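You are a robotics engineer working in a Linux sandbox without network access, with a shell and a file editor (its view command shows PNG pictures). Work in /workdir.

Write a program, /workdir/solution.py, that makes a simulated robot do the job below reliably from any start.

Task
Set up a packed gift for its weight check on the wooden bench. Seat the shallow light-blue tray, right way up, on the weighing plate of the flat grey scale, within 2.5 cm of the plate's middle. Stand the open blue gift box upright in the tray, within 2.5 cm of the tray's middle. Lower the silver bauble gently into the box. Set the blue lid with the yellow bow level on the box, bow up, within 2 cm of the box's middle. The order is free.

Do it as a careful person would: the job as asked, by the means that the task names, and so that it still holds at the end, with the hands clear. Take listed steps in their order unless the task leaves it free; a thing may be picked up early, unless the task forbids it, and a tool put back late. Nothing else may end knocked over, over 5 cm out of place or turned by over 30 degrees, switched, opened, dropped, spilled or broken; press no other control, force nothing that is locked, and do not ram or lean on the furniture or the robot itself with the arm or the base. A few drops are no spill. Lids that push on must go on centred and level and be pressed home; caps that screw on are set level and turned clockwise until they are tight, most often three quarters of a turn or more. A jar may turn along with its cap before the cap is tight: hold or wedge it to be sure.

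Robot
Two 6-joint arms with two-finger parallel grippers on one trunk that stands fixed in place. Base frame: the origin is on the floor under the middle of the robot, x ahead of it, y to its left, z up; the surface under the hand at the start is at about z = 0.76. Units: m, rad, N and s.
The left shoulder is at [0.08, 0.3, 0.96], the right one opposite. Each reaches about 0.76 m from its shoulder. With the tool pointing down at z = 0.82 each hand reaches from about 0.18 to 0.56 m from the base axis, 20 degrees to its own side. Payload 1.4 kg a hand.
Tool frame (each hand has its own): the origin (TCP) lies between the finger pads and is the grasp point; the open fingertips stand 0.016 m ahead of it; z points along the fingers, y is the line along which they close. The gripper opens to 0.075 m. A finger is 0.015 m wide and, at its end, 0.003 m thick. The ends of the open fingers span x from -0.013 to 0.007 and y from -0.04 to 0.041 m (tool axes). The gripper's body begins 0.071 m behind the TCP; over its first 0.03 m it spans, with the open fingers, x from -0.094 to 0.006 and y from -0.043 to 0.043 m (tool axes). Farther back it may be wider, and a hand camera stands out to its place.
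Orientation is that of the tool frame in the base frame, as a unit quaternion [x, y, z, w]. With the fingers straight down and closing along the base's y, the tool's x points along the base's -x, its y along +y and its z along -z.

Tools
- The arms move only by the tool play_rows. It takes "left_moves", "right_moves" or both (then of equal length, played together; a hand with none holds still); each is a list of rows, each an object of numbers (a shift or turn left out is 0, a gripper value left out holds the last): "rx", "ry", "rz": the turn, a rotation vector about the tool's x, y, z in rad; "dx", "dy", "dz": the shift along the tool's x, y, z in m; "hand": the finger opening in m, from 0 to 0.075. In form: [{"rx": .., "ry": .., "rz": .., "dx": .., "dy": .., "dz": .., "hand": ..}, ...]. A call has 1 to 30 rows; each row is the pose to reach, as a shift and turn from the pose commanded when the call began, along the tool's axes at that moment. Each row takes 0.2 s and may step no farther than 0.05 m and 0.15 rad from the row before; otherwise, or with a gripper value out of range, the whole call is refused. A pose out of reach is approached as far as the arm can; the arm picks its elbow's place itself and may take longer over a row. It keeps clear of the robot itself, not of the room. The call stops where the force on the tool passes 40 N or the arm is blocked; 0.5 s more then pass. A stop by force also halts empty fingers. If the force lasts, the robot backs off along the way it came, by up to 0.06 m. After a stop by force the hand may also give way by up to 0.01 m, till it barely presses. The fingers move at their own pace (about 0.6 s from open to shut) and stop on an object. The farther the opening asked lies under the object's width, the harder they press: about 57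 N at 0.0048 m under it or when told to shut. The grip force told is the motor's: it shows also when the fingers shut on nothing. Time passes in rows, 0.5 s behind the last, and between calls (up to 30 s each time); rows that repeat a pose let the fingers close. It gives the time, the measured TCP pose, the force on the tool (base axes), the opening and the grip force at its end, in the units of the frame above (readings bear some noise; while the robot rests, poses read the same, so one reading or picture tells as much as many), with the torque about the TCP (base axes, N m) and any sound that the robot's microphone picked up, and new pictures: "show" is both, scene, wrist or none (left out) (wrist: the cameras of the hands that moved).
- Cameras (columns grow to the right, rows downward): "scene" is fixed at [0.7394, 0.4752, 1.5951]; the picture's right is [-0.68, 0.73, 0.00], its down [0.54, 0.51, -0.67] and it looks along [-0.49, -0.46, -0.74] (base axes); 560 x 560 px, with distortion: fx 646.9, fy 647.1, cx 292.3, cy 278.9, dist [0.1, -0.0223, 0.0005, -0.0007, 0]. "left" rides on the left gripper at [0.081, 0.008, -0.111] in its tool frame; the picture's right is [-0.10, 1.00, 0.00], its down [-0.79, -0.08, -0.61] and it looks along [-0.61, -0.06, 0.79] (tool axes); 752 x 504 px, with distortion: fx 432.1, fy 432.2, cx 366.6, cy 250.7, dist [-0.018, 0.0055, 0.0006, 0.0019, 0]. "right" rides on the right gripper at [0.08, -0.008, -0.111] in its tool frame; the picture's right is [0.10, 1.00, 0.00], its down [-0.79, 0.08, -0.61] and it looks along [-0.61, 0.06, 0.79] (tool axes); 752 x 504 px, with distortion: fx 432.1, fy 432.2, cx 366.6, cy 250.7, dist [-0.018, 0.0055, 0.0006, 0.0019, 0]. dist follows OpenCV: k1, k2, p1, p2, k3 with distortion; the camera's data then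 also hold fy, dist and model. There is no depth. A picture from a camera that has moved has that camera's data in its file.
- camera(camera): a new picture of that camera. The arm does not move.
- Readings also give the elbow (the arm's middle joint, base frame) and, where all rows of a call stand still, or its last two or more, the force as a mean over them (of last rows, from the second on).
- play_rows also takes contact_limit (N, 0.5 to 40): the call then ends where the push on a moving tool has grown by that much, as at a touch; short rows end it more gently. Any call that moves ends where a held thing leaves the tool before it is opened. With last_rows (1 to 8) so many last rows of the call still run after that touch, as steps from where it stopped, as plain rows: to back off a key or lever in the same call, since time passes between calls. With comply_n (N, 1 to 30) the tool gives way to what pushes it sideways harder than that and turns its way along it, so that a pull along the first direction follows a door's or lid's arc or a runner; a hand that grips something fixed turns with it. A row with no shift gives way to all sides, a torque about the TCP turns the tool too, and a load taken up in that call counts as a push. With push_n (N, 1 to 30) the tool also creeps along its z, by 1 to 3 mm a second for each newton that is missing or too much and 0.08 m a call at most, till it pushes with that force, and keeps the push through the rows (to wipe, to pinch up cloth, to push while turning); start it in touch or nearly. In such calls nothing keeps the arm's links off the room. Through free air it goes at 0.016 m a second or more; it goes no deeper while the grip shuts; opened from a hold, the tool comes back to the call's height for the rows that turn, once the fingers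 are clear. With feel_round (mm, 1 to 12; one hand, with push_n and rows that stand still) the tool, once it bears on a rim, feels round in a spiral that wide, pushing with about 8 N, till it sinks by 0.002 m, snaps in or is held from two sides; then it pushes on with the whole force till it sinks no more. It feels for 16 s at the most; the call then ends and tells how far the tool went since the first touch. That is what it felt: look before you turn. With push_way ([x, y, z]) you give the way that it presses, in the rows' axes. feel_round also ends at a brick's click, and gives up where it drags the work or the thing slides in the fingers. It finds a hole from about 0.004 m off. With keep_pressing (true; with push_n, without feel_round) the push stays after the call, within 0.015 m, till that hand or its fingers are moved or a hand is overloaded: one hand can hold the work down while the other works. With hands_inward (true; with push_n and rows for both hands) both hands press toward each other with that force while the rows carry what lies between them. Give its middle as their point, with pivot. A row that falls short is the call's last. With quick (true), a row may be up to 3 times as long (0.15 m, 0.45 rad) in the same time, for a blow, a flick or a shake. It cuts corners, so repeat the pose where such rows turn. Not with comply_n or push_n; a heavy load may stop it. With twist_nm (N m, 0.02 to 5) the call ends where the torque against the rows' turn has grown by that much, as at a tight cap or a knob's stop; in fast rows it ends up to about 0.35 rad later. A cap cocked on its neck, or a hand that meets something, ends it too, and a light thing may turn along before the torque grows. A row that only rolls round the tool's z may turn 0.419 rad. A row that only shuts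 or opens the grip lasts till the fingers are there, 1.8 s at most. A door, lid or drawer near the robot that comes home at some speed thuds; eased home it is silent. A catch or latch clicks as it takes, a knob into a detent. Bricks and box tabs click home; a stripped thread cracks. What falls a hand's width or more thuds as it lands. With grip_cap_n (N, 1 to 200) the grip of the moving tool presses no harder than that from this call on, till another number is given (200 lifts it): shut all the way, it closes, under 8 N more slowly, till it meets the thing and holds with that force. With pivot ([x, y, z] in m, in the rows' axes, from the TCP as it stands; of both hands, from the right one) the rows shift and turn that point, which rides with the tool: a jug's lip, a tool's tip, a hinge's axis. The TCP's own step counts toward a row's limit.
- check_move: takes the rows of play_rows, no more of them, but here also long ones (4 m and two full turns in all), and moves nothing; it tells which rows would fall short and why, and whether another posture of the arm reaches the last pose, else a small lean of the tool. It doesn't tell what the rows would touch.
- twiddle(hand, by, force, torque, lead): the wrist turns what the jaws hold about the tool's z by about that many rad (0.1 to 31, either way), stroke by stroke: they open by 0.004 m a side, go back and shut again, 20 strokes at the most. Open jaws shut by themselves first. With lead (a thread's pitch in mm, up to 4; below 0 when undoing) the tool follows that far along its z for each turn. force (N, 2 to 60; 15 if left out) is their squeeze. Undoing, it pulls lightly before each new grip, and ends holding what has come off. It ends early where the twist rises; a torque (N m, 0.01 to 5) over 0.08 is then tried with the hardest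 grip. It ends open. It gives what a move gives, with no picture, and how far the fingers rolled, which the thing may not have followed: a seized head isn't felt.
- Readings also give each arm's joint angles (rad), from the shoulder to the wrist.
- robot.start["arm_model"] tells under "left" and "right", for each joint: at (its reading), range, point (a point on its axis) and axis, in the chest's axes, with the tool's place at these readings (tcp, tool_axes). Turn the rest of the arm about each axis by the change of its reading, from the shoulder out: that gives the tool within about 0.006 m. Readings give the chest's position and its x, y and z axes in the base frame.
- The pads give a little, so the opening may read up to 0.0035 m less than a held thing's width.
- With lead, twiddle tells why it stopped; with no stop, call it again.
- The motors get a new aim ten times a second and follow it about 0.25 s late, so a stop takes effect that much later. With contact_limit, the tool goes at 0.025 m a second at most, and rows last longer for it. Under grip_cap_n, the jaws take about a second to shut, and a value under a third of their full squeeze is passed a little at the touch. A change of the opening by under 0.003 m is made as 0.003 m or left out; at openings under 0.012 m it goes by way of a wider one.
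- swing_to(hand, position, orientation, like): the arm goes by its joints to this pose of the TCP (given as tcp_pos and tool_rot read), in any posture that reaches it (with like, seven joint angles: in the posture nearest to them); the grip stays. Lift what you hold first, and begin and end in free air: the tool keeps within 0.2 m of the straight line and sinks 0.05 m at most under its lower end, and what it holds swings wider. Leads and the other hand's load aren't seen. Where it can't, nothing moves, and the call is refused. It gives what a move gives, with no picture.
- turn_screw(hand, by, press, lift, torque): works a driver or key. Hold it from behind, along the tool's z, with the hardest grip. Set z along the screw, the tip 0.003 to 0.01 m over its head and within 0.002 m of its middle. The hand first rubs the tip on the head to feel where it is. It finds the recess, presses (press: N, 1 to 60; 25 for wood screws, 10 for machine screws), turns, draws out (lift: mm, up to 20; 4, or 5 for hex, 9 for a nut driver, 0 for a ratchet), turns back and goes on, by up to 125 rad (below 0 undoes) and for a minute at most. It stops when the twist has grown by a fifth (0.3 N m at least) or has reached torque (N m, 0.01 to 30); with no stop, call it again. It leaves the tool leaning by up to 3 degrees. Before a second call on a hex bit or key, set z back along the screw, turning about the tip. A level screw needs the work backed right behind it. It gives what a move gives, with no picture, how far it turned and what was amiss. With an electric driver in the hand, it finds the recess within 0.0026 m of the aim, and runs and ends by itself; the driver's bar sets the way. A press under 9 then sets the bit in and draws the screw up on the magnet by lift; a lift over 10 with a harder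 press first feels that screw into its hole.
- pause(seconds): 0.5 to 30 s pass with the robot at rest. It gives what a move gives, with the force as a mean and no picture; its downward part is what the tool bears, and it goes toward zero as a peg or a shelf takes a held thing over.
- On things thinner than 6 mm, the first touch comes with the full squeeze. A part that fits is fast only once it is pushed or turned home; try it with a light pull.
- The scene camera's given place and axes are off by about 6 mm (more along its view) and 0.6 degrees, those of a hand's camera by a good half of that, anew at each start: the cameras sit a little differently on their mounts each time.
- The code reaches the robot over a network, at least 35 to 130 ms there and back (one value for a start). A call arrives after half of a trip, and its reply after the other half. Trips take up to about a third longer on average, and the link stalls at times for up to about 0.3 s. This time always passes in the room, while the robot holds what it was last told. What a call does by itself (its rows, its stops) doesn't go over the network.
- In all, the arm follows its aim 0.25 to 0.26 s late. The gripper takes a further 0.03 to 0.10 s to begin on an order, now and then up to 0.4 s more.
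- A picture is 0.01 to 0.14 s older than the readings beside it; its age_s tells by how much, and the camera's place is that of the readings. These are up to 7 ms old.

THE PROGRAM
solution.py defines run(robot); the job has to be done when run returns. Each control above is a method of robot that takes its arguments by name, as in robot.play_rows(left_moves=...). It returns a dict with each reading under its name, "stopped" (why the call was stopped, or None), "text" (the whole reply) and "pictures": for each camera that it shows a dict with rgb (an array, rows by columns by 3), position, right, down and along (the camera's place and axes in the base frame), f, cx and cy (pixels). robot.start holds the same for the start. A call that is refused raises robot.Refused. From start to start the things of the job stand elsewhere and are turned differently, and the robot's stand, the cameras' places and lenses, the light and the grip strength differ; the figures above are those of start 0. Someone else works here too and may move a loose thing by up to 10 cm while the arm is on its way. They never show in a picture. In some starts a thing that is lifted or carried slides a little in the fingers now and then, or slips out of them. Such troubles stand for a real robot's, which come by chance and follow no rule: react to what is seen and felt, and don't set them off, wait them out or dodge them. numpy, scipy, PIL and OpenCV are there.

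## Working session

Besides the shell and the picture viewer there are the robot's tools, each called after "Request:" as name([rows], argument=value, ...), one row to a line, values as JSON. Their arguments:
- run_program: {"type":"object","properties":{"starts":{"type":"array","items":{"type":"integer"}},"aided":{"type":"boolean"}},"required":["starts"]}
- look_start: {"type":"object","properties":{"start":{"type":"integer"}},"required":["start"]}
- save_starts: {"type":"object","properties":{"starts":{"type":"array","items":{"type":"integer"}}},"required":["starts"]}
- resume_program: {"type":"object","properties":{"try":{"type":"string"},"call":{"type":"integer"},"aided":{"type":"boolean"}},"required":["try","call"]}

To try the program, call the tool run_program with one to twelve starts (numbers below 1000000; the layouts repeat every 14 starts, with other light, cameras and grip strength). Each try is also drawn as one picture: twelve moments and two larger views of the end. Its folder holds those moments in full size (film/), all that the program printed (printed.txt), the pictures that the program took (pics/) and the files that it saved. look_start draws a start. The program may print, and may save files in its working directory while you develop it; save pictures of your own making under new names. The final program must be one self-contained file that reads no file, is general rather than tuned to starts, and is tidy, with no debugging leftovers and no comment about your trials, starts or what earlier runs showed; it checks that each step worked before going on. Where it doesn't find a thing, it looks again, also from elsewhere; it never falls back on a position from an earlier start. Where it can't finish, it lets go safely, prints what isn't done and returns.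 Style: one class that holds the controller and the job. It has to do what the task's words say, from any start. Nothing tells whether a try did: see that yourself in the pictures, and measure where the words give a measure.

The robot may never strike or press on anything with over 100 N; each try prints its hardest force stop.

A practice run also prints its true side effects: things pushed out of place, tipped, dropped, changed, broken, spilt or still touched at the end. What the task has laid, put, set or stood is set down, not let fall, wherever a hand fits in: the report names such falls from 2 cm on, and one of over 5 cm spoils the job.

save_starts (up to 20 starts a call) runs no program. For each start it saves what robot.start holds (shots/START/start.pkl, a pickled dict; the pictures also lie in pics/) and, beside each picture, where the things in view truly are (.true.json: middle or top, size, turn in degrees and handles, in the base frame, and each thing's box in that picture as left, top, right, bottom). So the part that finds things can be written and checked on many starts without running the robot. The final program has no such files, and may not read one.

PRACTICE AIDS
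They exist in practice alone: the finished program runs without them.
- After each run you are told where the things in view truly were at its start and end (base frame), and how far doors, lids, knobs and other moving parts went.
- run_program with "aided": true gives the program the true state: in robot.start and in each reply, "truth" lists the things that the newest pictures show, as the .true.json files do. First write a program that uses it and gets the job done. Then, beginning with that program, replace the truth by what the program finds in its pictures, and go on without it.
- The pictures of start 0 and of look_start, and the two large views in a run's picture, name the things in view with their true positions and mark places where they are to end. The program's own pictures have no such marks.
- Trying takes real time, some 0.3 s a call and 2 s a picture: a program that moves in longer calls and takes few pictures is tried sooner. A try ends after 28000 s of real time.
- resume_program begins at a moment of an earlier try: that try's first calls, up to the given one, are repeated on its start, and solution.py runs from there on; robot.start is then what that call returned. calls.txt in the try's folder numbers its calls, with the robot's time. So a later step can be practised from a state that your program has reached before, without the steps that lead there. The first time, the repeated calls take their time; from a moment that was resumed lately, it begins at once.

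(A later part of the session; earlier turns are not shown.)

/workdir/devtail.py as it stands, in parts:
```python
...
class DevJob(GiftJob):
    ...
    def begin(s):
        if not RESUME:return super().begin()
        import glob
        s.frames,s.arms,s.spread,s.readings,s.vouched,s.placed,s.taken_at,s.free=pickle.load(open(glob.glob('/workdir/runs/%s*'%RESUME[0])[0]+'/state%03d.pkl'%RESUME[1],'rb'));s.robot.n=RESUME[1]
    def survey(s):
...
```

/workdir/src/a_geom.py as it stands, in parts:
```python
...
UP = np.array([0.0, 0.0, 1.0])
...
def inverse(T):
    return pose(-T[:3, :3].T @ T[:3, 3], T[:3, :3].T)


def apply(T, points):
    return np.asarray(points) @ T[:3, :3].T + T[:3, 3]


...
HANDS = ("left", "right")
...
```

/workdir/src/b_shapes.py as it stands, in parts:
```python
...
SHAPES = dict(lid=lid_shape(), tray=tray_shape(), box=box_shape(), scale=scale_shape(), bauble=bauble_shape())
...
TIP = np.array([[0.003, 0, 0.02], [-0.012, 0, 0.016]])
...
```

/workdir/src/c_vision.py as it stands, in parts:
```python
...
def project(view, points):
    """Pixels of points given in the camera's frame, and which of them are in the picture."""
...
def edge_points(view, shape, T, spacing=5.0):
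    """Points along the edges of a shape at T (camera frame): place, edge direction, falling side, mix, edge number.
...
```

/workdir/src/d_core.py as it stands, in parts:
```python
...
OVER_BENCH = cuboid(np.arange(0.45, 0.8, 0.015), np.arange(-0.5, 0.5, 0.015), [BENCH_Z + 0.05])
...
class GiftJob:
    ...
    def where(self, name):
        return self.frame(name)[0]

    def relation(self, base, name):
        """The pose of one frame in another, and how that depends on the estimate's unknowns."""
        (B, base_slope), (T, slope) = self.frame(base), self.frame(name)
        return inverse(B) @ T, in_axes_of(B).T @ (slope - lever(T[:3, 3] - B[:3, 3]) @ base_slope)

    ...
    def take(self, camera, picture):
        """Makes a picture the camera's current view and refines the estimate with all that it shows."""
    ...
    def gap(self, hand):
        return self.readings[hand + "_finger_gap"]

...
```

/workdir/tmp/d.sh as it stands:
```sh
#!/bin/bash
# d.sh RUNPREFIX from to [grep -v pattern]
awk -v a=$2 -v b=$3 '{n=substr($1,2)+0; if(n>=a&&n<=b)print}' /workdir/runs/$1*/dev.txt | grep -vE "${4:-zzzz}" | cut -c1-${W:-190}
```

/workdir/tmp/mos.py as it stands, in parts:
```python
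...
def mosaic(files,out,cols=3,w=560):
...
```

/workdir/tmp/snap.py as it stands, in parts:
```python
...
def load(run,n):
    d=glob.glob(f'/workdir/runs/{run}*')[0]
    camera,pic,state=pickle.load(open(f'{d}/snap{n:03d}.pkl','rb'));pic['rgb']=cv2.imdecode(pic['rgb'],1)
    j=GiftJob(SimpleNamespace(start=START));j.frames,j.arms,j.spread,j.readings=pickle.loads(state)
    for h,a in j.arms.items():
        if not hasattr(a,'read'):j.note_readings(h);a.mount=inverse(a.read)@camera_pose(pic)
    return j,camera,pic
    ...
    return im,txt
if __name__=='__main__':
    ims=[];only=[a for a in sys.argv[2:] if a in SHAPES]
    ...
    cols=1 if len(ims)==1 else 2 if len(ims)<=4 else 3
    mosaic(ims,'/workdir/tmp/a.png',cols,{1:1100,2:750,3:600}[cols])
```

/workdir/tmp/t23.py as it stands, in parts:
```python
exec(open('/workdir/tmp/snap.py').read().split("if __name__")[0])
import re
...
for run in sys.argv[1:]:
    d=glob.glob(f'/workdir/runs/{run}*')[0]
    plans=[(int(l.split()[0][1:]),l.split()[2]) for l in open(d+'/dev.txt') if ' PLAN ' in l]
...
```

```bash
cd /workdir; W=200 tmp/d.sh 013_start6 140 175 "glide|settle"
```

```text
#140 look left pic 58  lid:22/3/0.67/0.93/s18 tray:74/0/1.00/0.93/s7 box:112/0/1.00/0.96/s6 scale:86/0/0.74/0.46/s36 (bauble:7/5/0.26/0.21)
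#140 SURVEY
#145 look scene pic 59  lid:42/0/1.00/0.98/s0 tray:21/0/0.81/0.91/s5 box:33/0/0.94/0.99/s3 scale:43/0/0.98/0.57/s7 bauble:28/0/0.78/0.96/s4
#146 look left pic 60  lid:100/0/0.97/0.91/s1 tray:24/0/0.92/0.91/s3 (box:8/0/1.00/0.96) scale:24/0/0.96/0.52/s2
#147 look right pic 61  lid:116/0/0.96/0.98/s1 (tray:19/0/0.95/0.91) (scale:21/0/1.00/0.10) (bauble:18/3/0.40/0.55)
#147    truth tray [0.603, 0.031, 0.784] [0.778, 0.79] -90.0 0 est [595.2  30.1 778.8] yaw 89.2 lean 0.6
#147    truth box [0.604, 0.033, 0.828] [0.78, 0.877] -90.0 0 est [595.4  33.2 780.3] yaw 89.3 lean 0.5
#147    truth bauble [0.527, 0.162, 0.797] [0.76, 0.835] -180.0 0 est [ 636.4 -160.4  764.6] yaw -0.0 lean 0.0
#147    truth lid [0.367, -0.065, 0.786] [0.76, 0.812] -168.0 0 est [358.6 -63.  760.2] yaw 12.2 lean 0.1
#147    truth scale [0.59, 0.03, 0.769] [0.76, 0.778] -90.0 0 est [582.   31.  760.7] yaw -89.9 lean 0.2
#147 placed {'box', 'tray'} box [ 3.  -0.1 -0.5] 0.1 tray [ 1.  -4.8  0.1] 0.5
#147 PLAN bauble right tilt 41 hd 20>20 at [-10.  -4.] c1.19
#150 look right pic 62  tray:57/0/0.98/0.90/s6 box:71/0/1.00/0.96/s2 scale:40/0/0.85/0.70/s0 (bauble:24/5/0.37/0.96)
#150 seek_near bauble True
#150    truth bauble [0.527, 0.162, 0.797] [0.76, 0.835] -180.0 0 est [ 624.9 -163.   763.6] yaw -0.0 lean 0.0
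#152 look scene pic 63  lid:42/0/1.00/0.98/s0 (tray:16/0/0.76/0.91) box:28/0/0.80/0.99/s3 scale:42/0/0.95/0.68/s3 (bauble:25/0/0.76/0.73)
#153 look right pic 64  tray:51/0/1.00/0.88/s3 (box:31/0/0.47/0.95) scale:41/0/0.93/0.70/s2 (bauble:26/7/0.34/0.86)
#153 seek_near bauble True
#153    truth bauble [0.527, 0.162, 0.797] [0.76, 0.835] -180.0 0 est [ 635.8 -163.1  763.4] yaw -0.0 lean 0.0
#155 look scene pic 65  lid:42/0/1.00/0.98/s0 (tray:16/0/0.76/0.91) box:28/0/0.80/0.99/s2 scale:42/0/0.95/0.66/s2 bauble:26/0/0.81/0.95/s1
#156 look right pic 66  tray:47/0/1.00/0.88/s4 box:32/0/0.52/0.95/s1 scale:40/0/0.98/0.70/s2 (bauble:32/1/0.46/0.96)
#156    truth bauble [0.527, 0.162, 0.797] [0.76, 0.835] -180.0 0 est [ 636.1 -162.6  763.3] yaw -0.0 lean 0.0
#162 look scene pic 67  lid:42/0/1.00/0.98/s0 (tray:17/0/0.77/0.91) box:28/0/0.80/0.99/s2 scale:42/0/0.95/0.63/s1 bauble:23/0/0.77/0.96/s4
#163 look right pic 68  tray:45/0/1.00/0.81/s3 box:29/0/0.85/0.94/s0 scale:32/0/0.97/0.65/s1 (bauble:26/22/0.22/0.45)
#163    truth bauble [0.527, 0.162, 0.797] [0.76, 0.835] -180.0 0 est [ 635.9 -162.7  763.4] yaw -0.0 lean 0.0
#164 fingers right 0.0 {'grip_cap_n': 15} -> 0.0 41.5 
#164 SAY Trouble: the right hand did not get hold of the bauble.
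#164 SURVEY
#165 fingers right 0.026 {} -> 0.026 0.1 
#169 look scene pic 69  lid:42/0/1.00/0.98/s0 (tray:17/0/0.77/0.91) box:32/0/0.91/0.99/s2 scale:43/0/0.98/0.59/s1 (bauble:29/0/0.81/0.97)
#170 look left pic 70  lid:100/0/0.97/0.91/s47 (scale:21/0/0.84/0.15)
#171 look right pic 71  lid:115/0/0.96/0.98/s2 (tray:17/0/1.00/0.91) (scale:17/0/0.81/-0.07) (bauble:26/4/0.58/0.97)
#171 seek bauble True [518.6 163.3 789.5] ['scene', 'left']
#171    truth tray [0.603, 0.031, 0.784] [0.778, 0.79] -90.0 0 est [595.   31.5 779.5] yaw 89.5 lean 0.4
#171    truth box [0.604, 0.033, 0.828] [0.78, 0.877] -90.0 0 est [596.   33.4 780.6] yaw 89.4 lean 0.4
#171    truth bauble [0.527, 0.162, 0.797] [0.76, 0.835] -180.0 0 est [518.6 163.3 789.5] yaw -1.0 lean 0.0
#171    truth lid [0.367, -0.065, 0.786] [0.76, 0.812] -168.0 0 est [356.6 -63.3 758.2] yaw 12.1 lean 0.2
#171    truth scale [0.59, 0.03, 0.769] [0.76, 0.778] -90.0 0 est [582.   32.1 761.2] yaw -89.8 lean 0.1
#171 placed {'box', 'tray'} box [ 1.9 -1.  -1. ] 0.0 tray [ 0.7 -5.   0.3] 0.4
#171 PLAN bauble left tilt 37 hd -1>-1 at [-11.   0.] c0.74
#174 look left pic 72  tray:32/0/0.91/0.91/s3 box:119/0/1.00/0.98/s2 (scale:70/0/1.00/0.17) bauble:60/1/0.86/0.69/s5
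#174    truth bauble [0.527, 0.162, 0.797] [0.76, 0.835] -180.0 0 est [519.2 163.2 789.7] yaw -1.0 lean 0.0
```

Request:
run_program(starts=[4,10,13,0,1,7], aided=true)

```text
start 4: the program ran to its end; ended at 437 s after 201 calls; force stops 0; side effects: none; picture: runs/021_start4/film.png
truly, at the start (base frame, m): weighing tray middle [0.504, 0.295, 0.766], turned -90.0 degrees; parcel scale pan top [0.658, -0.02, 0.778], turned -90.0 degrees; gift box middle [0.556, -0.221, 0.808], turned 19.0 degrees; weighing tray floor top [0.504, 0.295, 0.762], turned -90.0 degrees; round bauble middle [0.711, 0.164, 0.797], turned 55.0 degrees; gift box top [0.556, -0.221, 0.764], turned 19.0 degrees; box lid middle [0.421, 0.087, 0.786], turned -3.0 degrees; parcel scale tare button middle [0.554, -0.075, 0.779], slid to -0.0 (shut 0.0, open 0.002); tall glitter penguin middle [0.682, 0.351, 0.942], turned -98.0 degrees; stock card middle [0.625, -0.45, 0.76], turned -87.0 degrees; small glitter penguin middle [0.441, 0.63, 0.886], turned -90.0 degrees; ink pad middle [0.75, -0.38, 0.768], turned -90.0 degrees; parcel scale middle [0.64, -0.02, 0.769], turned -90.0 degrees
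truly, at the end (base frame, m): weighing tray middle [0.657, -0.021, 0.784], turned -90.0 degrees; gift box middle [0.66, -0.017, 0.828], turned -1.0 degrees; box lid middle [0.66, -0.018, 0.877], turned -1.0 degrees; parcel scale tare button middle [0.554, -0.075, 0.779], slid to -0.0 (shut 0.0, open 0.002); small glitter penguin middle [0.441, 0.63, 0.886], turned -90.0 degrees; tall glitter penguin middle [0.682, 0.351, 0.942], turned -98.0 degrees
truly, parts that move: parcel scale tare button slides from 0 (shut) to 2 (open) mm: -0 at the start, -0 to -0 on the way, -0 at the end; top right bench drawer slides from 0 (shut) to 420 (open) mm: 0 at the start, 0 to 0 on the way, 0 at the end; second left bench drawer slides from 0 (shut) to 420 (open) mm: 0 at the start, 0 to 0 on the way, 0 at the end; middle right bench drawer slides from 0 (shut) to 420 (open) mm: 0 at the start, 0 to 0 on the way, 0 at the end; printer switch turns from 9 (shut) to -9 (open) degrees: 9 at the start, 9 to 9 on the way, 9 at the end; print key slides from 0 (shut) to 2 (open) mm: -0 at the start, -0 to -0 on the way, -0 at the end; turntable switch turns from 9 (shut) to -9 (open) degrees: 9 at the start, 9 to 9 on the way, 9 at the end; turntable plate turns from 0 (shut) to 360 (open) degrees: -0 at the start, -0 to -0 on the way, -0 at the end
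The gift is packed and stands on the scale.

start 10: the program ran to its end; ended at 479 s after 229 calls; force stops 0; side effects: none; picture: runs/021_start10/film.png
truly, at the start (base frame, m): weighing tray middle [0.436, 0.245, 0.766], turned -90.0 degrees; parcel scale pan top [0.658, -0.02, 0.778], turned -90.0 degrees; gift box middle [0.546, -0.282, 0.808], turned -106.0 degrees; weighing tray floor top [0.436, 0.245, 0.762], turned -90.0 degrees; round bauble middle [0.709, 0.174, 0.797], turned 94.0 degrees; box lid middle [0.406, -0.044, 0.786], turned 67.0 degrees; tall glitter penguin middle [0.682, 0.351, 0.942], turned -98.0 degrees; parcel scale tare button middle [0.554, -0.075, 0.779], slid to -0.0 (shut 0.0, open 0.002); stock card middle [0.625, -0.45, 0.76], turned -87.0 degrees; ink pad middle [0.75, -0.38, 0.768], turned -90.0 degrees; parcel scale middle [0.64, -0.02, 0.769], turned -90.0 degrees
truly, at the end (base frame, m): weighing tray middle [0.664, -0.022, 0.784], turned -92.0 degrees; gift box middle [0.666, -0.024, 0.828], turned -92.0 degrees; box lid middle [0.666, -0.024, 0.877], turned -2.0 degrees; parcel scale tare button middle [0.554, -0.075, 0.779], slid to -0.0 (shut 0.0, open 0.002); tall glitter penguin middle [0.682, 0.351, 0.942], turned -98.0 degrees
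truly, parts that move: parcel scale tare button slides from 0 (shut) to 2 (open) mm: -0 at the start, -0 to -0 on the way, -0 at the end; top right bench drawer slides from 0 (shut) to 420 (open) mm: 0 at the start, 0 to 0 on the way, 0 at the end; middle right bench drawer slides from 0 (shut) to 420 (open) mm: 0 at the start, 0 to 0 on the way, 0 at the end; printer switch turns from 9 (shut) to -9 (open) degrees: 9 at the start, 9 to 9 on the way, 9 at the end; print key slides from 0 (shut) to 2 (open) mm: -0 at the start, -0 to -0 on the way, -0 at the end; printer lid turns from 0 (shut) to 100 (open) degrees: -0 at the start, -0 to -0 on the way, -0 at the end; turntable switch turns from 9 (shut) to -9 (open) degrees: 9 at the start, 9 to 9 on the way, 9 at the end; price checker switch turns from 9 (shut) to -9 (open) degrees: 9 at the start, 9 to 9 on the way, 9 at the end
The gift is packed and stands on the scale.

start 13: the program ran to its end; ended at 444 s after 206 calls; force stops 0; side effects: none; picture: runs/021_start13/film.png
truly, at the start (base frame, m): weighing tray middle [0.351, 0.275, 0.766], turned -90.0 degrees; parcel scale pan top [0.608, 0.03, 0.778], turned -90.0 degrees; gift box middle [0.484, -0.208, 0.808], turned 138.0 degrees; weighing tray floor top [0.351, 0.275, 0.762], turned -90.0 degrees; round bauble middle [0.709, 0.199, 0.797], turned -41.0 degrees; gift box top [0.484, -0.208, 0.764], turned 138.0 degrees; box lid middle [0.371, 0.034, 0.786], turned -7.0 degrees; stock card middle [0.575, -0.4, 0.76], turned -87.0 degrees; tall glitter penguin middle [0.632, 0.401, 0.942], turned -98.0 degrees; ink pad middle [0.7, -0.33, 0.768], turned -90.0 degrees; parcel scale tare button middle [0.504, -0.025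, 0.779], slid to -0.0 (shut 0.0, open 0.002); parcel scale middle [0.59, 0.03, 0.769], turned -90.0 degrees; small glitter penguin middle [0.391, 0.68, 0.886], turned -90.0 degrees
truly, at the end (base frame, m): weighing tray middle [0.608, 0.026, 0.784], turned -91.0 degrees; gift box middle [0.61, 0.027, 0.828], turned 179.0 degrees; box lid middle [0.611, 0.027, 0.877], turned -1.0 degrees; tall glitter penguin middle [0.632, 0.401, 0.942], turned -98.0 degrees; parcel scale tare button middle [0.504, -0.025, 0.779], slid to -0.0 (shut 0.0, open 0.002); stock card middle [0.575, -0.4, 0.76], turned -87.0 degrees; small glitter penguin middle [0.391, 0.68, 0.886], turned -90.0 degrees; top right bench drawer middle [0.52, 0.17, 0.629], slid to 0.0 (shut 0.0, open 0.42)
truly, parts that move: parcel scale tare button slides from 0 (shut) to 2 (open) mm: -0 at the start, -0 to -0 on the way, -0 at the end; top right bench drawer slides from 0 (shut) to 420 (open) mm: 0 at the start, 0 to 0 on the way, 0 at the end; middle right bench drawer slides from 0 (shut) to 420 (open) mm: 0 at the start, 0 to 0 on the way, 0 at the end; printer switch turns from 9 (shut) to -9 (open) degrees: 9 at the start, 9 to 9 on the way, 9 at the end; print key slides from 0 (shut) to 2 (open) mm: -0 at the start, -0 to -0 on the way, -0 at the end; turntable switch turns from 9 (shut) to -9 (open) degrees: 9 at the start, 9 to 9 on the way, 9 at the end; printer lid turns from 0 (shut) to 100 (open) degrees: -0 at the start, -0 to -0 on the way, -0 at the end; price checker switch turns from 9 (shut) to -9 (open) degrees: 9 at the start, 9 to 9 on the way, 9 at the end
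The gift is packed and stands on the scale.

start 0: the program ran to its end; ended at 587 s after 265 calls; force stops 0; side effects: none; picture: runs/021_start0/film.png
truly, at the start (base frame, m): weighing tray middle [0.324, 0.339, 0.766], turned -90.0 degrees; parcel scale pan top [0.558, 0.03, 0.778], turned -90.0 degrees; gift box middle [0.377, -0.181, 0.808], turned -80.0 degrees; weighing tray floor top [0.324, 0.339, 0.762], turned -90.0 degrees; round bauble middle [0.589, 0.16, 0.797], turned 177.0 degrees; gift box top [0.377, -0.181, 0.764], turned -80.0 degrees; box lid middle [0.291, 0.076, 0.786], turned -81.0 degrees; stock card middle [0.525, -0.4, 0.76], turned -87.0 degrees; tall glitter penguin middle [0.582, 0.401, 0.942], turned -98.0 degrees; ink pad middle [0.65, -0.33, 0.768], turned -90.0 degrees; parcel scale tare button middle [0.454, -0.025, 0.779], slid to -0.0 (shut 0.0, open 0.002); parcel scale middle [0.54, 0.03, 0.769], turned -90.0 degrees
truly, at the end (base frame, m): weighing tray middle [0.547, 0.03, 0.784], turned -89.0 degrees; parcel scale pan top [0.558, 0.03, 0.778], turned -90.0 degrees; gift box middle [0.548, 0.03, 0.828], turned -90.0 degrees; weighing tray floor top [0.547, 0.03, 0.78], turned -89.0 degrees; round bauble middle [0.668, 0.145, 0.785], turned -11.0 degrees; gift box top [0.548, 0.03, 0.784], turned -90.0 degrees; box lid middle [0.291, 0.076, 0.786], turned -81.0 degrees; tall glitter penguin middle [0.582, 0.401, 0.942], turned -98.0 degrees; stock card middle [0.525, -0.4, 0.76], turned -87.0 degrees; parcel scale tare button middle [0.454, -0.025, 0.779], slid to -0.0 (shut 0.0, open 0.002); parcel scale middle [0.54, 0.03, 0.769], turned -90.0 degrees; top right bench drawer middle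 [0.47, 0.17, 0.629], slid to 0.0 (shut 0.0, open 0.42); ink pad middle [0.65, -0.33, 0.768], turned -90.0 degrees
truly, parts that move: parcel scale tare button slides from 0 (shut) to 2 (open) mm: -0 at the start, -0 to -0 on the way, -0 at the end; top right bench drawer slides from 0 (shut) to 420 (open) mm: 0 at the start, 0 to 0 on the way, 0 at the end; middle right bench drawer slides from 0 (shut) to 420 (open) mm: 0 at the start, 0 to 0 on the way, 0 at the end; printer switch turns from 9 (shut) to -9 (open) degrees: 9 at the start, 9 to 9 on the way, 9 at the end; left cupboard door turns from 0 (shut) to 100 (open) degrees: 0 at the start, 0 to 0 on the way, 0 at the end; print key slides from 0 (shut) to 2 (open) mm: -0 at the start, -0 to -0 on the way, -0 at the end; printer lid turns from 0 (shut) to 100 (open) degrees: -0 at the start, -0 to -0 on the way, -0 at the end; price checker switch turns from 9 (shut) to -9 (open) degrees: 9 at the start, 9 to 9 on the way, 9 at the end
Trouble: the left arm did not finish its move (stopped in row 9 (left hand): the held thing left the tool; the commanded pose is now the measured one).
Trouble: the left hand did not get hold of the bauble.
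Trouble: the left hand did not get hold of the bauble.
Trouble: the left hand did not get hold of the bauble.
Trouble: the left hand did not get hold of the bauble.
Not in place: bauble, lid.

start 1: the program ran to its end; ended at 573 s after 245 calls; force stops 0; side effects: none; picture: runs/021_start1/film.png
truly, at the start (base frame, m): weighing tray middle [0.428, 0.383, 0.766], turned -90.0 degrees; parcel scale pan top [0.608, 0.03, 0.778], turned -90.0 degrees; gift box middle [0.388, -0.212, 0.808], turned -9.0 degrees; weighing tray floor top [0.428, 0.383, 0.762], turned -90.0 degrees; round bauble middle [0.612, 0.198, 0.797], turned -94.0 degrees; gift box top [0.388, -0.212, 0.764], turned -9.0 degrees; box lid middle [0.358, 0.083, 0.786], turned -130.0 degrees; stock card middle [0.575, -0.4, 0.76], turned -87.0 degrees; tall glitter penguin middle [0.632, 0.401, 0.942], turned -98.0 degrees; ink pad middle [0.7, -0.33, 0.768], turned -90.0 degrees; parcel scale tare button middle [0.504, -0.025, 0.779], slid to -0.0 (shut 0.0, open 0.002); parcel scale middle [0.59, 0.03, 0.769], turned -90.0 degrees
truly, at the end (base frame, m): weighing tray middle [0.602, 0.031, 0.784], turned -90.0 degrees; gift box middle [0.604, 0.034, 0.828], turned 0.0 degrees; round bauble middle [0.691, 0.234, 0.785], turned -52.0 degrees; box lid middle [0.358, 0.083, 0.786], turned -130.0 degrees; tall glitter penguin middle [0.632, 0.401, 0.942], turned -98.0 degrees; stock card middle [0.575, -0.4, 0.76], turned -87.0 degrees; top right bench drawer middle [0.52, 0.17, 0.629], slid to 0.0 (shut 0.0, open 0.42); parcel scale middle [0.59, 0.03, 0.769], turned -90.0 degrees
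truly, parts that move: parcel scale tare button slides from 0 (shut) to 2 (open) mm: -0 at the start, -0 to -0 on the way, -0 at the end; top right bench drawer slides from 0 (shut) to 420 (open) mm: 0 at the start, 0 to 0 on the way, 0 at the end; middle right bench drawer slides from 0 (shut) to 420 (open) mm: 0 at the start, 0 to 0 on the way, 0 at the end; printer switch turns from 9 (shut) to -9 (open) degrees: 9 at the start, 9 to 9 on the way, 9 at the end; print key slides from 0 (shut) to 2 (open) mm: -0 at the start, -0 to -0 on the way, -0 at the end; left cupboard door turns from 0 (shut) to 100 (open) degrees: 0 at the start, 0 to 0 on the way, 0 at the end; turntable switch turns from 9 (shut) to -9 (open) degrees: 9 at the start, 9 to 9 on the way, 9 at the end; printer lid turns from 0 (shut) to 100 (open) degrees: -0 at the start, -0 to -0 on the way, -0 at the end
Trouble: the left arm did not finish its move (stopped in row 4 (left hand): the held thing left the tool; the commanded pose is now the measured one).
Trouble: the left hand did not get hold of the bauble.
Trouble: the left hand did not get hold of the bauble.
Trouble: the left hand did not get hold of the bauble.
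Trouble: the left hand did not get hold of the bauble.
Not in place: bauble, lid.

start 7: the program ran to its end; ended at 391 s after 192 calls; force stops 0; side effects: none; picture: runs/021_start7/film.png
truly, at the start (base frame, m): weighing tray middle [0.363, 0.233, 0.766], turned -90.0 degrees; parcel scale pan top [0.608, 0.03, 0.778], turned -90.0 degrees; gift box middle [0.537, -0.223, 0.808], turned -7.0 degrees; weighing tray floor top [0.363, 0.233, 0.762], turned -90.0 degrees; round bauble middle [0.696, 0.167, 0.797], turned 9.0 degrees; gift box top [0.537, -0.223, 0.764], turned -7.0 degrees; box lid middle [0.351, 0.03, 0.786], turned -21.0 degrees; stock card middle [0.575, -0.4, 0.76], turned -87.0 degrees; tall glitter penguin middle [0.632, 0.401, 0.942], turned -98.0 degrees; ink pad middle [0.7, -0.33, 0.768], turned -90.0 degrees; parcel scale tare button middle [0.504, -0.025, 0.779], slid to -0.0 (shut 0.0, open 0.002); parcel scale middle [0.59, 0.03, 0.769], turned -90.0 degrees
truly, at the end (base frame, m): weighing tray middle [0.605, 0.027, 0.784], turned -90.0 degrees; gift box middle [0.607, 0.027, 0.828], turned 0.0 degrees; box lid middle [0.607, 0.027, 0.877], turned 0.0 degrees; parcel scale tare button middle [0.504, -0.025, 0.779], slid to -0.0 (shut 0.0, open 0.002); tall glitter penguin middle [0.632, 0.401, 0.942], turned -98.0 degrees; stock card middle [0.575, -0.4, 0.76], turned -87.0 degrees; top right bench drawer middle [0.52, 0.17, 0.629], slid to 0.0 (shut 0.0, open 0.42)
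truly, parts that move: parcel scale tare button slides from 0 (shut) to 2 (open) mm: -0 at the start, -0 to -0 on the way, -0 at the end; top right bench drawer slides from 0 (shut) to 420 (open) mm: 0 at the start, 0 to 0 on the way, 0 at the end; middle right bench drawer slides from 0 (shut) to 420 (open) mm: 0 at the start, 0 to 0 on the way, 0 at the end; printer switch turns from 9 (shut) to -9 (open) degrees: 9 at the start, 9 to 9 on the way, 9 at the end; print key slides from 0 (shut) to 2 (open) mm: -0 at the start, -0 to -0 on the way, -0 at the end; turntable switch turns from 9 (shut) to -9 (open) degrees: 9 at the start, 9 to 9 on the way, 9 at the end; turntable plate turns from 0 (shut) to 360 (open) degrees: -0 at the start, -0 to -0 on the way, -0 at the end; printer lid turns from 0 (shut) to 100 (open) degrees: -0 at the start, -0 to -0 on the way, -0 at the end
Trouble: the tray is not where it was.
The gift is packed and stands on the scale.
```

```bash
cd /workdir; for r in 4 10 13 0 1 7; do echo == $r; grep -nE "PLAN bauble|creep|fingers .* 0.0 |SAY|in hand" runs/021_start$r/dev.txt | awk '/PLAN bauble/{f=1} /PLAN lid/{f=0} f' | cut -d: -f2- | cut -c1-150 | head -12; done
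```

```text
== 4
#96 PLAN bauble left tilt 57 hd 8>-22 at [-11.   4.] c3.93
#109 creep 6 calls miss 0.5 [ 0.3 -0.8 -0.  -0.  -0.  -0.7]
#112 fingers left 0.0 {'grip_cap_n': 7} -> 0.0143 5.1 
#113 fingers left 0.0 {'grip_cap_n': 15} -> 0.0138 13.2 
#116    in hand [ 0.9  1.1 -0.3  0.1  0.1  0.5]
#124    in hand [1.4 2.5 0.8 0.1 0.1 0.5]
#129 fingers left 0.026 {} -> 0.0258 0.0 
#162 fingers right 0.0 {'grip_cap_n': 25} -> 0.0175 20.5 
#165    in hand [-0.2 -1.4  1.1  1.1 -0.4  7.9]
#173    in hand [ 2.6 -2.6  1.6  1.1 -0.5  8. ]
#177    in hand [ 2.8 -2.8  2.   1.2 -0.4  8. ]
#180    in hand [ 1.7 -0.8  1.6  0.9 -0.6  8.4]
== 10
#133 PLAN bauble left tilt 53 hd 21>-19 at [-11.   4.] c2.70
#149 creep 9 calls miss 0.4 [-0.3  0.8  0.1 -0.  -0.1  0. ]
#152 fingers left 0.0 {'grip_cap_n': 7} -> 0.0142 4.7 
#153 fingers left 0.0 {'grip_cap_n': 15} -> 0.0139 13.6 
#156    in hand [ 0.6  1.2 -0.8  0.1  0.1 -0. ]
#164    in hand [ 2.2 -0.9  0.4  0.1  0.1  0. ]
#195 fingers right 0.0 {'grip_cap_n': 25} -> 0.0172 23.3 
#198    in hand [ 1.8 -0.7  2.7  0.1 -1.9  5.7]
#205    in hand [ 5.8 -0.9  1.8  0.1  3.2  6. ]
#208    in hand [ 5.8 -0.9  2.1  0.2  3.3  6.1]
#212    in hand [ 5.4 -0.2  2.4  0.1  3.2  6.2]
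#217    in hand [ 5.4  2.5  3.7 -0.3  3.3  6.5]
== 13
#103 PLAN bauble left tilt 49 hd 10>-0 at [-11.  -0.] c2.34
#121 creep 11 calls miss 1.8 [-1.3  2.4 -1.  -0.6 -0.2  0.8]
#127 creep 4 calls miss 0.3 [ 0.   0.1  0.2 -0.7 -0.7  0. ]
#130 fingers left 0.0 {'grip_cap_n': 7} -> 0.014 3.9 
#131 fingers left 0.0 {'grip_cap_n': 15} -> 0.0136 14.9 
#134    in hand [-0.  -0.1 -0.8  0.8  0.7  0.1]
#140    in hand [ 0.2 -0.6 -1.2  0.8  0.7  0.1]
#171 fingers left 0.0 {'grip_cap_n': 25} -> 0.0175 21.5 
#174    in hand [-0.1 -1.7 -0.8  0.2 -0.1  6.1]
#180    in hand [-0.5 -1.5 -0.7  0.1 -0.4  5.9]
#183    in hand [-0.2 -1.2 -0.5  0.  -0.3  6. ]
#189    in hand [-0.2 -1.8 -0.5 -0.1 -0.4  5.9]
== 0
#132 PLAN bauble left tilt 29 hd -20>-20 at [-8.  3.] c0.72
#145 creep 6 calls miss 0.7 [ 0.8  0.2  0.4 -0.4 -0.3  0.4]
#148 fingers left 0.0 {'grip_cap_n': 7} -> 0.0 28.4 
#149 fingers left 0.0 {'grip_cap_n': 15} -> 0.0 28.4 
#149 SAY Trouble: the left hand did not get hold of the bauble.
#156 PLAN bauble left tilt 41 hd -30>-0 at [-10.   0.] c1.89
#175 creep 11 calls miss 0.5 [-0.9 -0.2  0.1  1.   0.2 -0.1]
#178 fingers left 0.0 {'grip_cap_n': 7} -> 0.0 19.8 
#179 fingers left 0.0 {'grip_cap_n': 15} -> 0.0 19.5 
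#179 SAY Trouble: the left hand did not get hold of the bauble.
#186 PLAN bauble left tilt 41 hd -30>-0 at [-10.   0.] c2.23
#204 creep 11 calls miss 1.3 [-0.3 -1.8  0.8 -0.2 -0.2  0.2]
== 1
#90 PLAN bauble left tilt 37 hd 22>-8 at [-10.   1.] c0.92
#101 creep 4 calls miss 0.8 [-0.  -0.9 -0.6  0.3  0.6 -0.3]
#104 fingers left 0.0 {'grip_cap_n': 7} -> 0.0138 7.4 
#105 fingers left 0.0 {'grip_cap_n': 15} -> 0.0135 16.0 
#106 SAY Trouble: the left arm did not finish its move (stopped in row 4 (left hand): the held thing left the tool; the commanded pose is now the meas
#107 fingers left 0.026 {} -> 0.026 0.0 
#113 PLAN bauble left tilt 41 hd 21>1 at [-10.  -0.] c1.75
#130 creep 10 calls miss 1.0 [-1.1  0.   0.7 -0.5  0.1 -0.5]
#133 fingers left 0.0 {'grip_cap_n': 7} -> 0.0 0.0 
#134 fingers left 0.0 {'grip_cap_n': 15} -> 0.0 0.0 
#134 SAY Trouble: the left hand did not get hold of the bauble.
#141 PLAN bauble left tilt 45 hd 31>1 at [-11.  -0.] c2.16
== 7
#99 PLAN bauble left tilt 49 hd -20>0 at [-11.  -0.] c1.74
#118 creep 8 calls miss 0.7 [ 0.5  0.1  0.5 -0.9 -0.3 -0.3]
#121 fingers left 0.0 {'grip_cap_n': 7} -> 0.0141 6.8 
#122 fingers left 0.0 {'grip_cap_n': 15} -> 0.0137 14.9 
#125    in hand [ 0.7 -0.3 -0.7  1.1  0.4  0.7]
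#131    in hand [-0.7  0.   0.5  1.1  0.4  0.7]
#139 fingers left 0.026 {} -> 0.0256 0.0 
#158 fingers left 0.0 {'grip_cap_n': 25} -> 0.0176 20.6 
#161    in hand [ 1.1  1.9 -0.2  0.3  0.4  5.5]
#167    in hand [ 0.4  0.4 -0.3  0.4  0.3  6.1]
#170    in hand [ 0.9  0.6 -0.5  0.3  0.2  6.1]
#175    in hand [ 0.6  0.5 -0.6  0.4  0.4  6. ]
```

View /workdir/runs/021_start0/film.png

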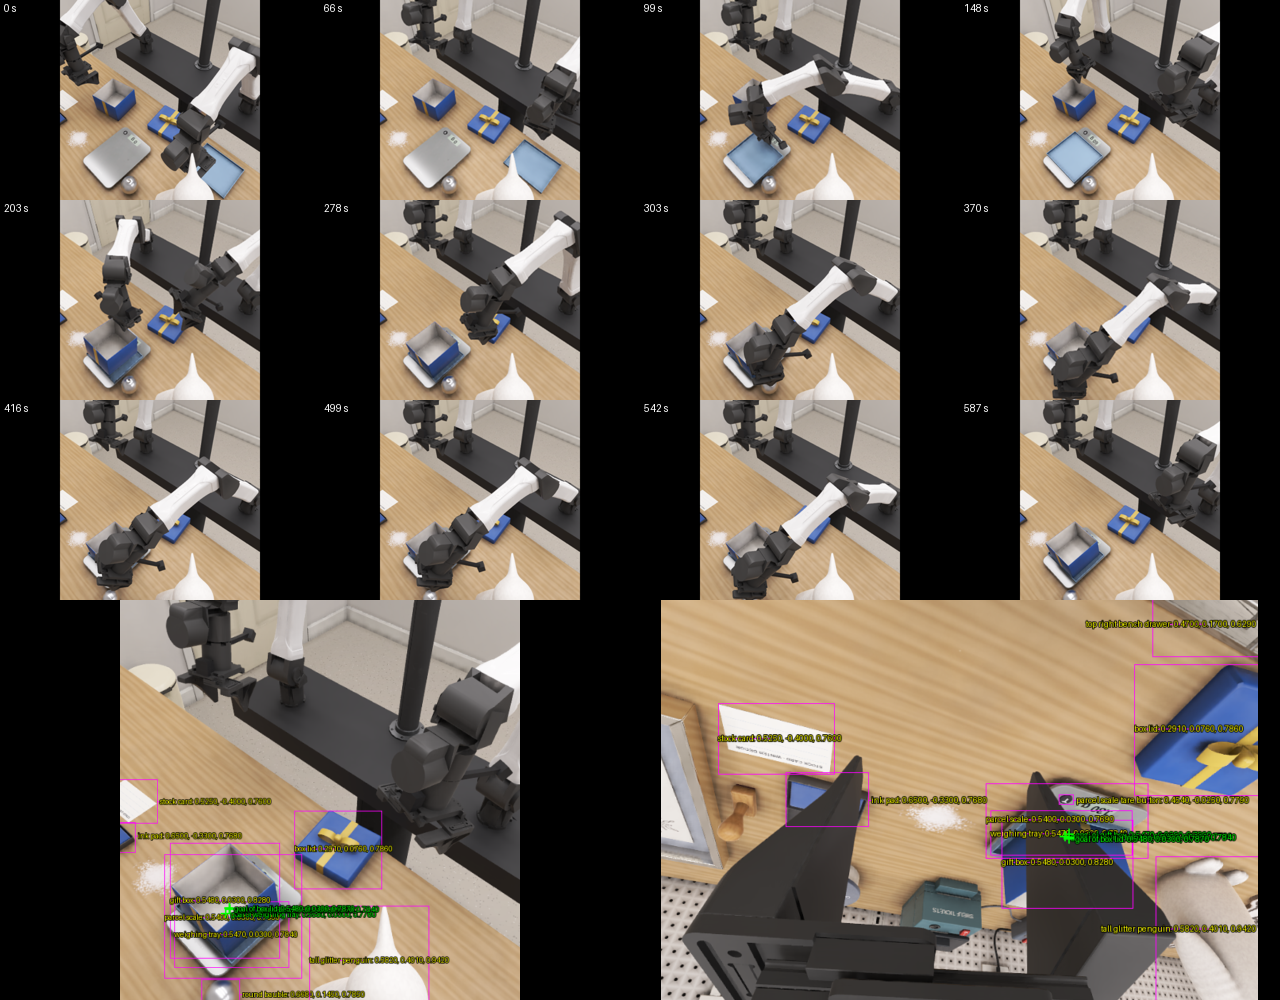

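```bash
cd /workdir; W=200 tmp/d.sh 021_start0 132 156 "zzz" | grep -E "bauble|creep|fingers|settle"; echo; W=200 tmp/d.sh 021_start1 90 113 "zzz" | grep -E "bauble|creep|fingers|settle|#106"; grep -n "SAY" runs/021_start0/dev.txt | head -2 | cut -c1-100
```

```text
#132    truth bauble [0.589, 0.16, 0.797] [0.76, 0.835] 177.0 0 est [588.2 163.3 789.4] yaw -0.3 lean 0.0
#132 PLAN bauble left tilt 29 hd -20>-20 at [-8.  3.] c0.72
#135 look scene pic 65  lid:25/0/1.00/0.91/s2 box:51/0/0.89/0.88/s1 scale:25/0/0.96/0.91/s4 bauble:38/1/0.88/0.90/s1
#136 look left pic 66  (tray:7/0/0.88/0.85) box:78/0/1.00/0.98/s4 (scale:9/0/0.56/0.70) bauble:40/2/0.62/0.60/s5
#136    truth bauble [0.589, 0.16, 0.797] [0.76, 0.835] 177.0 0 est [587.8 163.3 789.4] yaw -0.3 lean 0.0
#137 settle 1 calls miss 0.8 [ 1.3 -0.7 -1.   0.3  0.  -0.1]
#138 look scene pic 67  lid:25/0/0.98/0.97/s1 box:54/0/0.98/0.88/s1 (scale:19/0/1.00/0.91) bauble:26/0/0.93/0.95/s0
#139 look left pic 68  (tray:6/0/1.00/0.85) box:56/0/1.00/0.97/s0 scale:20/0/0.95/0.64/s9 bauble:62/2/0.72/0.60/s3
#139    truth bauble [0.589, 0.16, 0.797] [0.76, 0.835] 177.0 0 est [587.7 163.2 789.4] yaw -0.3 lean 0.0
#145 creep 6 calls miss 0.7 [ 0.8  0.2  0.4 -0.4 -0.3  0.4]
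#146 look scene pic 69  lid:24/0/1.00/0.96/s0 box:59/0/0.98/0.91/s2 (scale:17/0/0.94/0.91) bauble:22/0/0.96/0.73/s0
#147 look left pic 70  box:31/0/1.00/0.96/s0 scale:24/0/1.00/0.70/s11 bauble:104/2/0.87/0.46/s2
#147    truth bauble [0.589, 0.16, 0.797] [0.76, 0.835] 177.0 0 est [587.6 163.2 789.4] yaw -0.3 lean 0.0
#148 fingers left 0.0 {'grip_cap_n': 7} -> 0.0 28.4 
#149 fingers left 0.0 {'grip_cap_n': 15} -> 0.0 28.4 
#149 SAY Trouble: the left hand did not get hold of the bauble.
#150 fingers left 0.026 {} -> 0.026 0.1 
#154 look scene pic 71  lid:70/0/0.99/0.98/s0 box:90/0/0.99/0.97/s1 scale:65/0/0.98/0.85/s2 (bauble:13/0/0.52/-0.52)
#155 look left pic 72  lid:141/0/0.97/0.95/s0 box:29/0/1.00/0.97/s1 scale:35/0/0.95/0.88/s3 (bauble:14/8/0.30/0.66)
#156 seek bauble True [663.  153.3 790. ] ['left']
#156    truth bauble [0.668, 0.145, 0.785] [0.731, 0.84] -11.0 130 est [663.  153.3 790. ] yaw -0.3 lean 0.0
#156 PLAN bauble left tilt 41 hd -30>-0 at [-10.   0.] c1.89

#90    truth bauble [0.612, 0.198, 0.797] [0.76, 0.835] -94.0 0 est [605.4 199.6 789.6] yaw 1.6 lean 0.0
#90 PLAN bauble left tilt 37 hd 22>-8 at [-10.   1.] c0.92
#93 look scene pic 50  (lid:17/0/0.49/0.43) tray:21/0/1.00/0.92/s0 box:49/0/0.89/0.89/s0 scale:42/0/0.95/0.83/s3 bauble:38/1/0.86/0.97/s1
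#94 look left pic 51  tray:27/0/1.00/0.80/s1 box:144/0/1.00/0.88/s5 bauble:50/3/0.70/0.74/s4
#94    truth bauble [0.612, 0.198, 0.797] [0.76, 0.835] -94.0 0 est [605.1 199.2 789.6] yaw 1.6 lean 0.0
#95 settle 1 calls miss 0.4 [-0.5 -0.  -0.8 -0.1  0.2  0.1]
#96 look scene pic 52  (lid:15/0/0.45/0.36) (tray:19/0/1.00/0.91) box:47/0/0.84/0.84/s0 scale:36/0/0.90/0.67/s2 bauble:39/0/0.89/0.97/s0
#97 look left pic 53  tray:30/0/0.97/0.85/s1 box:158/1/0.96/0.76/s4 (scale:6/0/0.75/0.40) bauble:59/4/0.73/0.76/s1
#97    truth bauble [0.612, 0.198, 0.797] [0.76, 0.835] -94.0 0 est [605.  199.1 789.6] yaw 1.6 lean 0.0
#101 creep 4 calls miss 0.8 [-0.  -0.9 -0.6  0.3  0.6 -0.3]
#102 look scene pic 54  (lid:11/0/0.39/0.38) (tray:17/0/0.85/0.78) box:42/0/0.88/0.88/s0 scale:32/0/0.91/0.91/s2 bauble:31/1/0.78/0.89/s1
#103 look left pic 55  tray:44/0/1.00/0.88/s1 box:132/2/0.86/0.79/s3 scale:34/0/0.97/0.40/s2 bauble:101/3/0.84/0.88/s1
#103    truth bauble [0.612, 0.198, 0.797] [0.76, 0.835] -94.0 0 est [605.  199.1 789.6] yaw 1.6 lean 0.0
#104 fingers left 0.0 {'grip_cap_n': 7} -> 0.0138 7.4 
#105 fingers left 0.0 {'grip_cap_n': 15} -> 0.0135 16.0 
#106 glide left 20 to [596. 197. 860.] top 860 err [ -1.7  -1.  -16.4   0.1   0.4  -0.1] F [-0.4, -0.1, -0.2] gap 0.0
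#106 SAY Trouble: the left arm did not finish its move (stopped in row 4 (left hand): the held thing left the tool; the commanded pose is now the measured one).
#106 SURVEY
#107 fingers left 0.026 {} -> 0.026 0.0 
#111 look scene pic 56  lid:38/0/0.68/0.62/s0 tray:21/0/1.00/0.92/s0 box:60/0/0.95/0.96/s0 scale:48/0/0.96/0.93/s3 bauble:43/0/0.98/0.97/s74
#112 look left pic 57  lid:119/0/0.97/0.95/s0 tray:25/0/1.00/0.91/s1 box:56/0/1.00/0.98/s1 scale:24/0/1.00/0.85/s5 bauble:42/0/0.95/0.71/s14
#113    truth bauble [0.692, 0.222, 0.785] [0.731, 0.839] -61.0 132 est [673.  219.4 789.5] yaw 1.5 lean 0.0
#113 PLAN bauble left tilt 41 hd 21>1 at [-10.  -0.] c1.75
#93 look scene pic 39  lid:42/0/1.00/0.98/s0 tray:35/0/0.97/0.95/s2 box:67/0/0.94/0.97/s0 scale:40/0/1.00/0.93/s1 bauble:37/0/0.93/0.89/s1
#97 look scene pic 41  lid:43/0/1.00/0.98/s0 tray:36/0/0.97/0.95/s1 box:68/1/0.94/0.97/s0 scale:40/0/1.00/0.93/s1 bauble:34/0/0.85/0.90/s1
#98 look left pic 42  lid:65/0/0.93/0.95/s2 tray:72/0/0.99/0.97/s15 box:104/2/0.99/0.99/s5 scale:107/0/0.92/0.90/s5 bauble:39/0/0.87/0.72/s13
#99 settle 1 calls miss 0.9 [-0.6 -1.  -2.  -0.5 -0.1  0.2]
#100 look scene pic 43  lid:42/0/1.00/0.98/s0 tray:36/0/0.88/0.95/s2 box:68/0/0.94/0.97/s1 scale:39/0/1.00/0.88/s1 bauble:36/0/0.90/0.89/s1
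#101 look left pic 44  lid:63/0/0.93/0.95/s2 tray:72/0/0.99/0.97/s5 box:106/0/1.00/0.99/s1 scale:93/0/0.79/0.91/s7 bauble:39/0/0.87/0.75/s7
#108 settle 7 calls miss 2.7 [ 2.4  2.1  1.8  0.6 -1.8  0.3]
#109 look scene pic 45  lid:46/0/1.00/0.98/s0 tray:33/0/0.79/0.93/s2 box:66/0/0.90/0.98/s0 scale:39/0/1.00/0.93/s1 bauble:31/0/0.78/0.89/s1
#110 look left pic 46  lid:64/0/0.93/0.95/s2 tray:71/0/0.99/0.93/s3 box:101/1/1.00/0.99/s1 scale:94/0/0.83/0.93/s5 bauble:37/1/0.82/0.68/s5
#113 settle 3 calls miss 0.8 [-0.3  0.3  0.6  0.3 -1.2  0.1]
#91 look scene pic 45  lid:27/0/1.00/0.96/s0 tray:27/0/0.82/0.91/s1 box:41/0/1.00/0.97/s1 scale:22/0/1.00/0.71/s1 bauble:29/1/0.81/0.97/s1
#92 look left pic 46  lid:44/0/1.00/0.80/s4 tray:64/0/1.00/0.93/s1 box:112/0/1.00/0.98/s1 scale:74/0/0.64/0.60/s7 bauble:65/0/0.89/0.67/s4
#94 fingers right 0.022 {} -> 0.0217 0.0 
#96 look scene pic 47  lid:33/0/1.00/0.96/s0 tray:30/0/0.91/0.91/s0 box:48/0/0.94/0.95/s0 scale:28/0/1.00/0.71/s1 bauble:27/1/0.75/0.97/s1
#97 look left pic 48  lid:44/0/1.00/0.80/s3 tray:62/0/1.00/0.93/s0 box:120/0/0.98/0.99/s2 scale:76/0/0.66/0.57/s4 bauble:64/1/0.88/0.65/s3
#101 look scene pic 49  lid:55/0/1.00/0.98/s0 tray:25/0/0.83/0.91/s1 box:66/0/0.97/0.98/s2 scale:28/0/1.00/0.71/s1 bauble:31/1/0.86/0.97/s1
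#102 look left pic 50  lid:115/0/0.98/0.94/s1 tray:25/0/1.00/0.91/s2 box:55/0/1.00/0.99/s0 (scale:27/0/1.00/0.23) bauble:38/0/0.93/0.68/s1
#103    truth bauble [0.709, 0.199, 0.797] [0.76, 0.835] -41.0 0 est [710.  196.9 789.7] yaw -0.1 lean 0.0
#103 PLAN bauble left tilt 49 hd 10>-0 at [-11.  -0.] c2.34
#106 look scene pic 52  lid:55/0/1.00/0.98/s0 tray:28/0/0.85/0.91/s1 box:66/0/0.97/0.99/s2 scale:28/0/1.00/0.71/s1 bauble:27/1/0.75/0.97/s1
#107 look left pic 53  box:47/1/0.98/0.85/s0 bauble:58/0/0.94/0.77/s4
#107    truth bauble [0.709, 0.199, 0.797] [0.76, 0.835] -41.0 0 est [710.1 197.  789.7] yaw -0.1 lean 0.0
#108 settle 1 calls miss 0.4 [ 0.2  0.7  0.1  0.2  0.3 -0.1]
#109 look scene pic 54  lid:55/0/1.00/0.98/s0 tray:25/0/0.83/0.91/s1 box:66/0/0.97/0.98/s2 scale:28/0/1.00/0.71/s1 bauble:21/2/0.64/0.96/s2
#110 look left pic 55  bauble:67/1/0.88/0.86/s1
#110    truth bauble [0.709, 0.199, 0.797] [0.76, 0.835] -41.0 0 est [710.  197.  789.7] yaw -0.1 lean 0.0
43:#20 SAY Trouble: the left arm did not finish its move (stopped in row 9 (left hand): the held thi
207:#149 SAY Trouble: the left hand did not get hold of the bauble.
```

```bash
cd /workdir; cat > tmp/t24.py <<'EOF'
exec(open('/workdir/tmp/snap.py').read().split("if __name__")[0])
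ims=[]
for spec in sys.argv[1:]:
    run,n=spec.split(':');j,c,p=load(run,int(n));j.free=np.zeros(len(OVER_BENCH),bool);j.take(c,p);v=j.views[c]
    T=j.relation(v.camera,'bauble')[0];ctr=project(v,T[:3,3]+inverse(j.where(v.camera))[:3,:3]@UP*0.02)[0]
    r=int(0.05/np.linalg.norm(T[:3,3])*v.focal[0]);sc=250/r
    M=np.array([[sc,0,250-ctr[0]*sc],[0,sc,250-ctr[1]*sc]])
    if c!='scene':M=np.array([[-sc,0,250+ctr[0]*sc],[0,-sc,250+ctr[1]*sc]])
    im=cv2.warpAffine(v.rgb[:,:,::-1],M,(500,500),flags=cv2.INTER_CUBIC)
    back=inverse(j.where(v.camera));B=j.where('bauble')[:3,3]
    def dot(P,col):
        for q in project(v,apply(back,P))[0]:cv2.circle(im,tuple((M@np.r_[q,1]).round().astype(int)),1,col,-1)
    a=np.linspace(0,6.28,30)[:,None]
    for z in (0.0292,0.0368):dot(B+np.c_[0.007*np.cos(a),0.007*np.sin(a),z+0*a],(0,0,255))
    for h in HANDS:
      for s in (-1,1):dot(apply(j.where(h),np.linspace(*TIP,8)+[0,s*j.gap(h)/2,0]),(0,255,0))
    e=edge_points(v,SHAPES['bauble'],T)
    dot(apply(j.where('bauble'),e[0][::3]),(255,0,0))
    cv2.putText(im,spec,(5,25),0,0.7,(0,0,255),2);ims.append(im)
mosaic(ims,'/workdir/tmp/a.png',min(len(ims),3),500)
EOF
python3 tmp/t24.py 021_start0:147 021_start1:103 021_start4:111 021_start7:120 021_start13:129 021_start10:151
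```

```text
Traceback (most recent call last):
  File "/workdir/tmp/t24.py", line 4, in <module>
    run,n=spec.split(':');j,c,p=load(run,int(n));j.free=np.zeros(len(OVER_BENCH),bool);j.take(c,p);v=j.views[c]
                                ~~~~^^^^^^^^^^^^
  File "<string>", line 4, in load
FileNotFoundError: [Errno 2] No such file or directory: '/workdir/runs/021_start10/snap103.pkl'
```

```bash
cd /workdir; sed -i "s#d=glob.glob(f'/workdir/runs/{run}\*')\[0\]#d=sorted(glob.glob(f'/workdir/runs/{run}*'))[0]#" tmp/snap.py tmp/t23.py; sed -i 's#/workdir/runs/$1\*/dev.txt#$(ls -d /workdir/runs/$1* | head -1)/dev.txt#' tmp/d.sh; sed -i "s#glob.glob('/workdir/runs/%s\*'%RESUME\[0\])\[0\]#'/workdir/runs/'+RESUME[0]#" devtail.py; python3 tmp/t24.py 021_start0:147 021_start1:103 021_start4:111 021_start7:120 021_start13:129 021_start10:151
```

```text
(no output)
```

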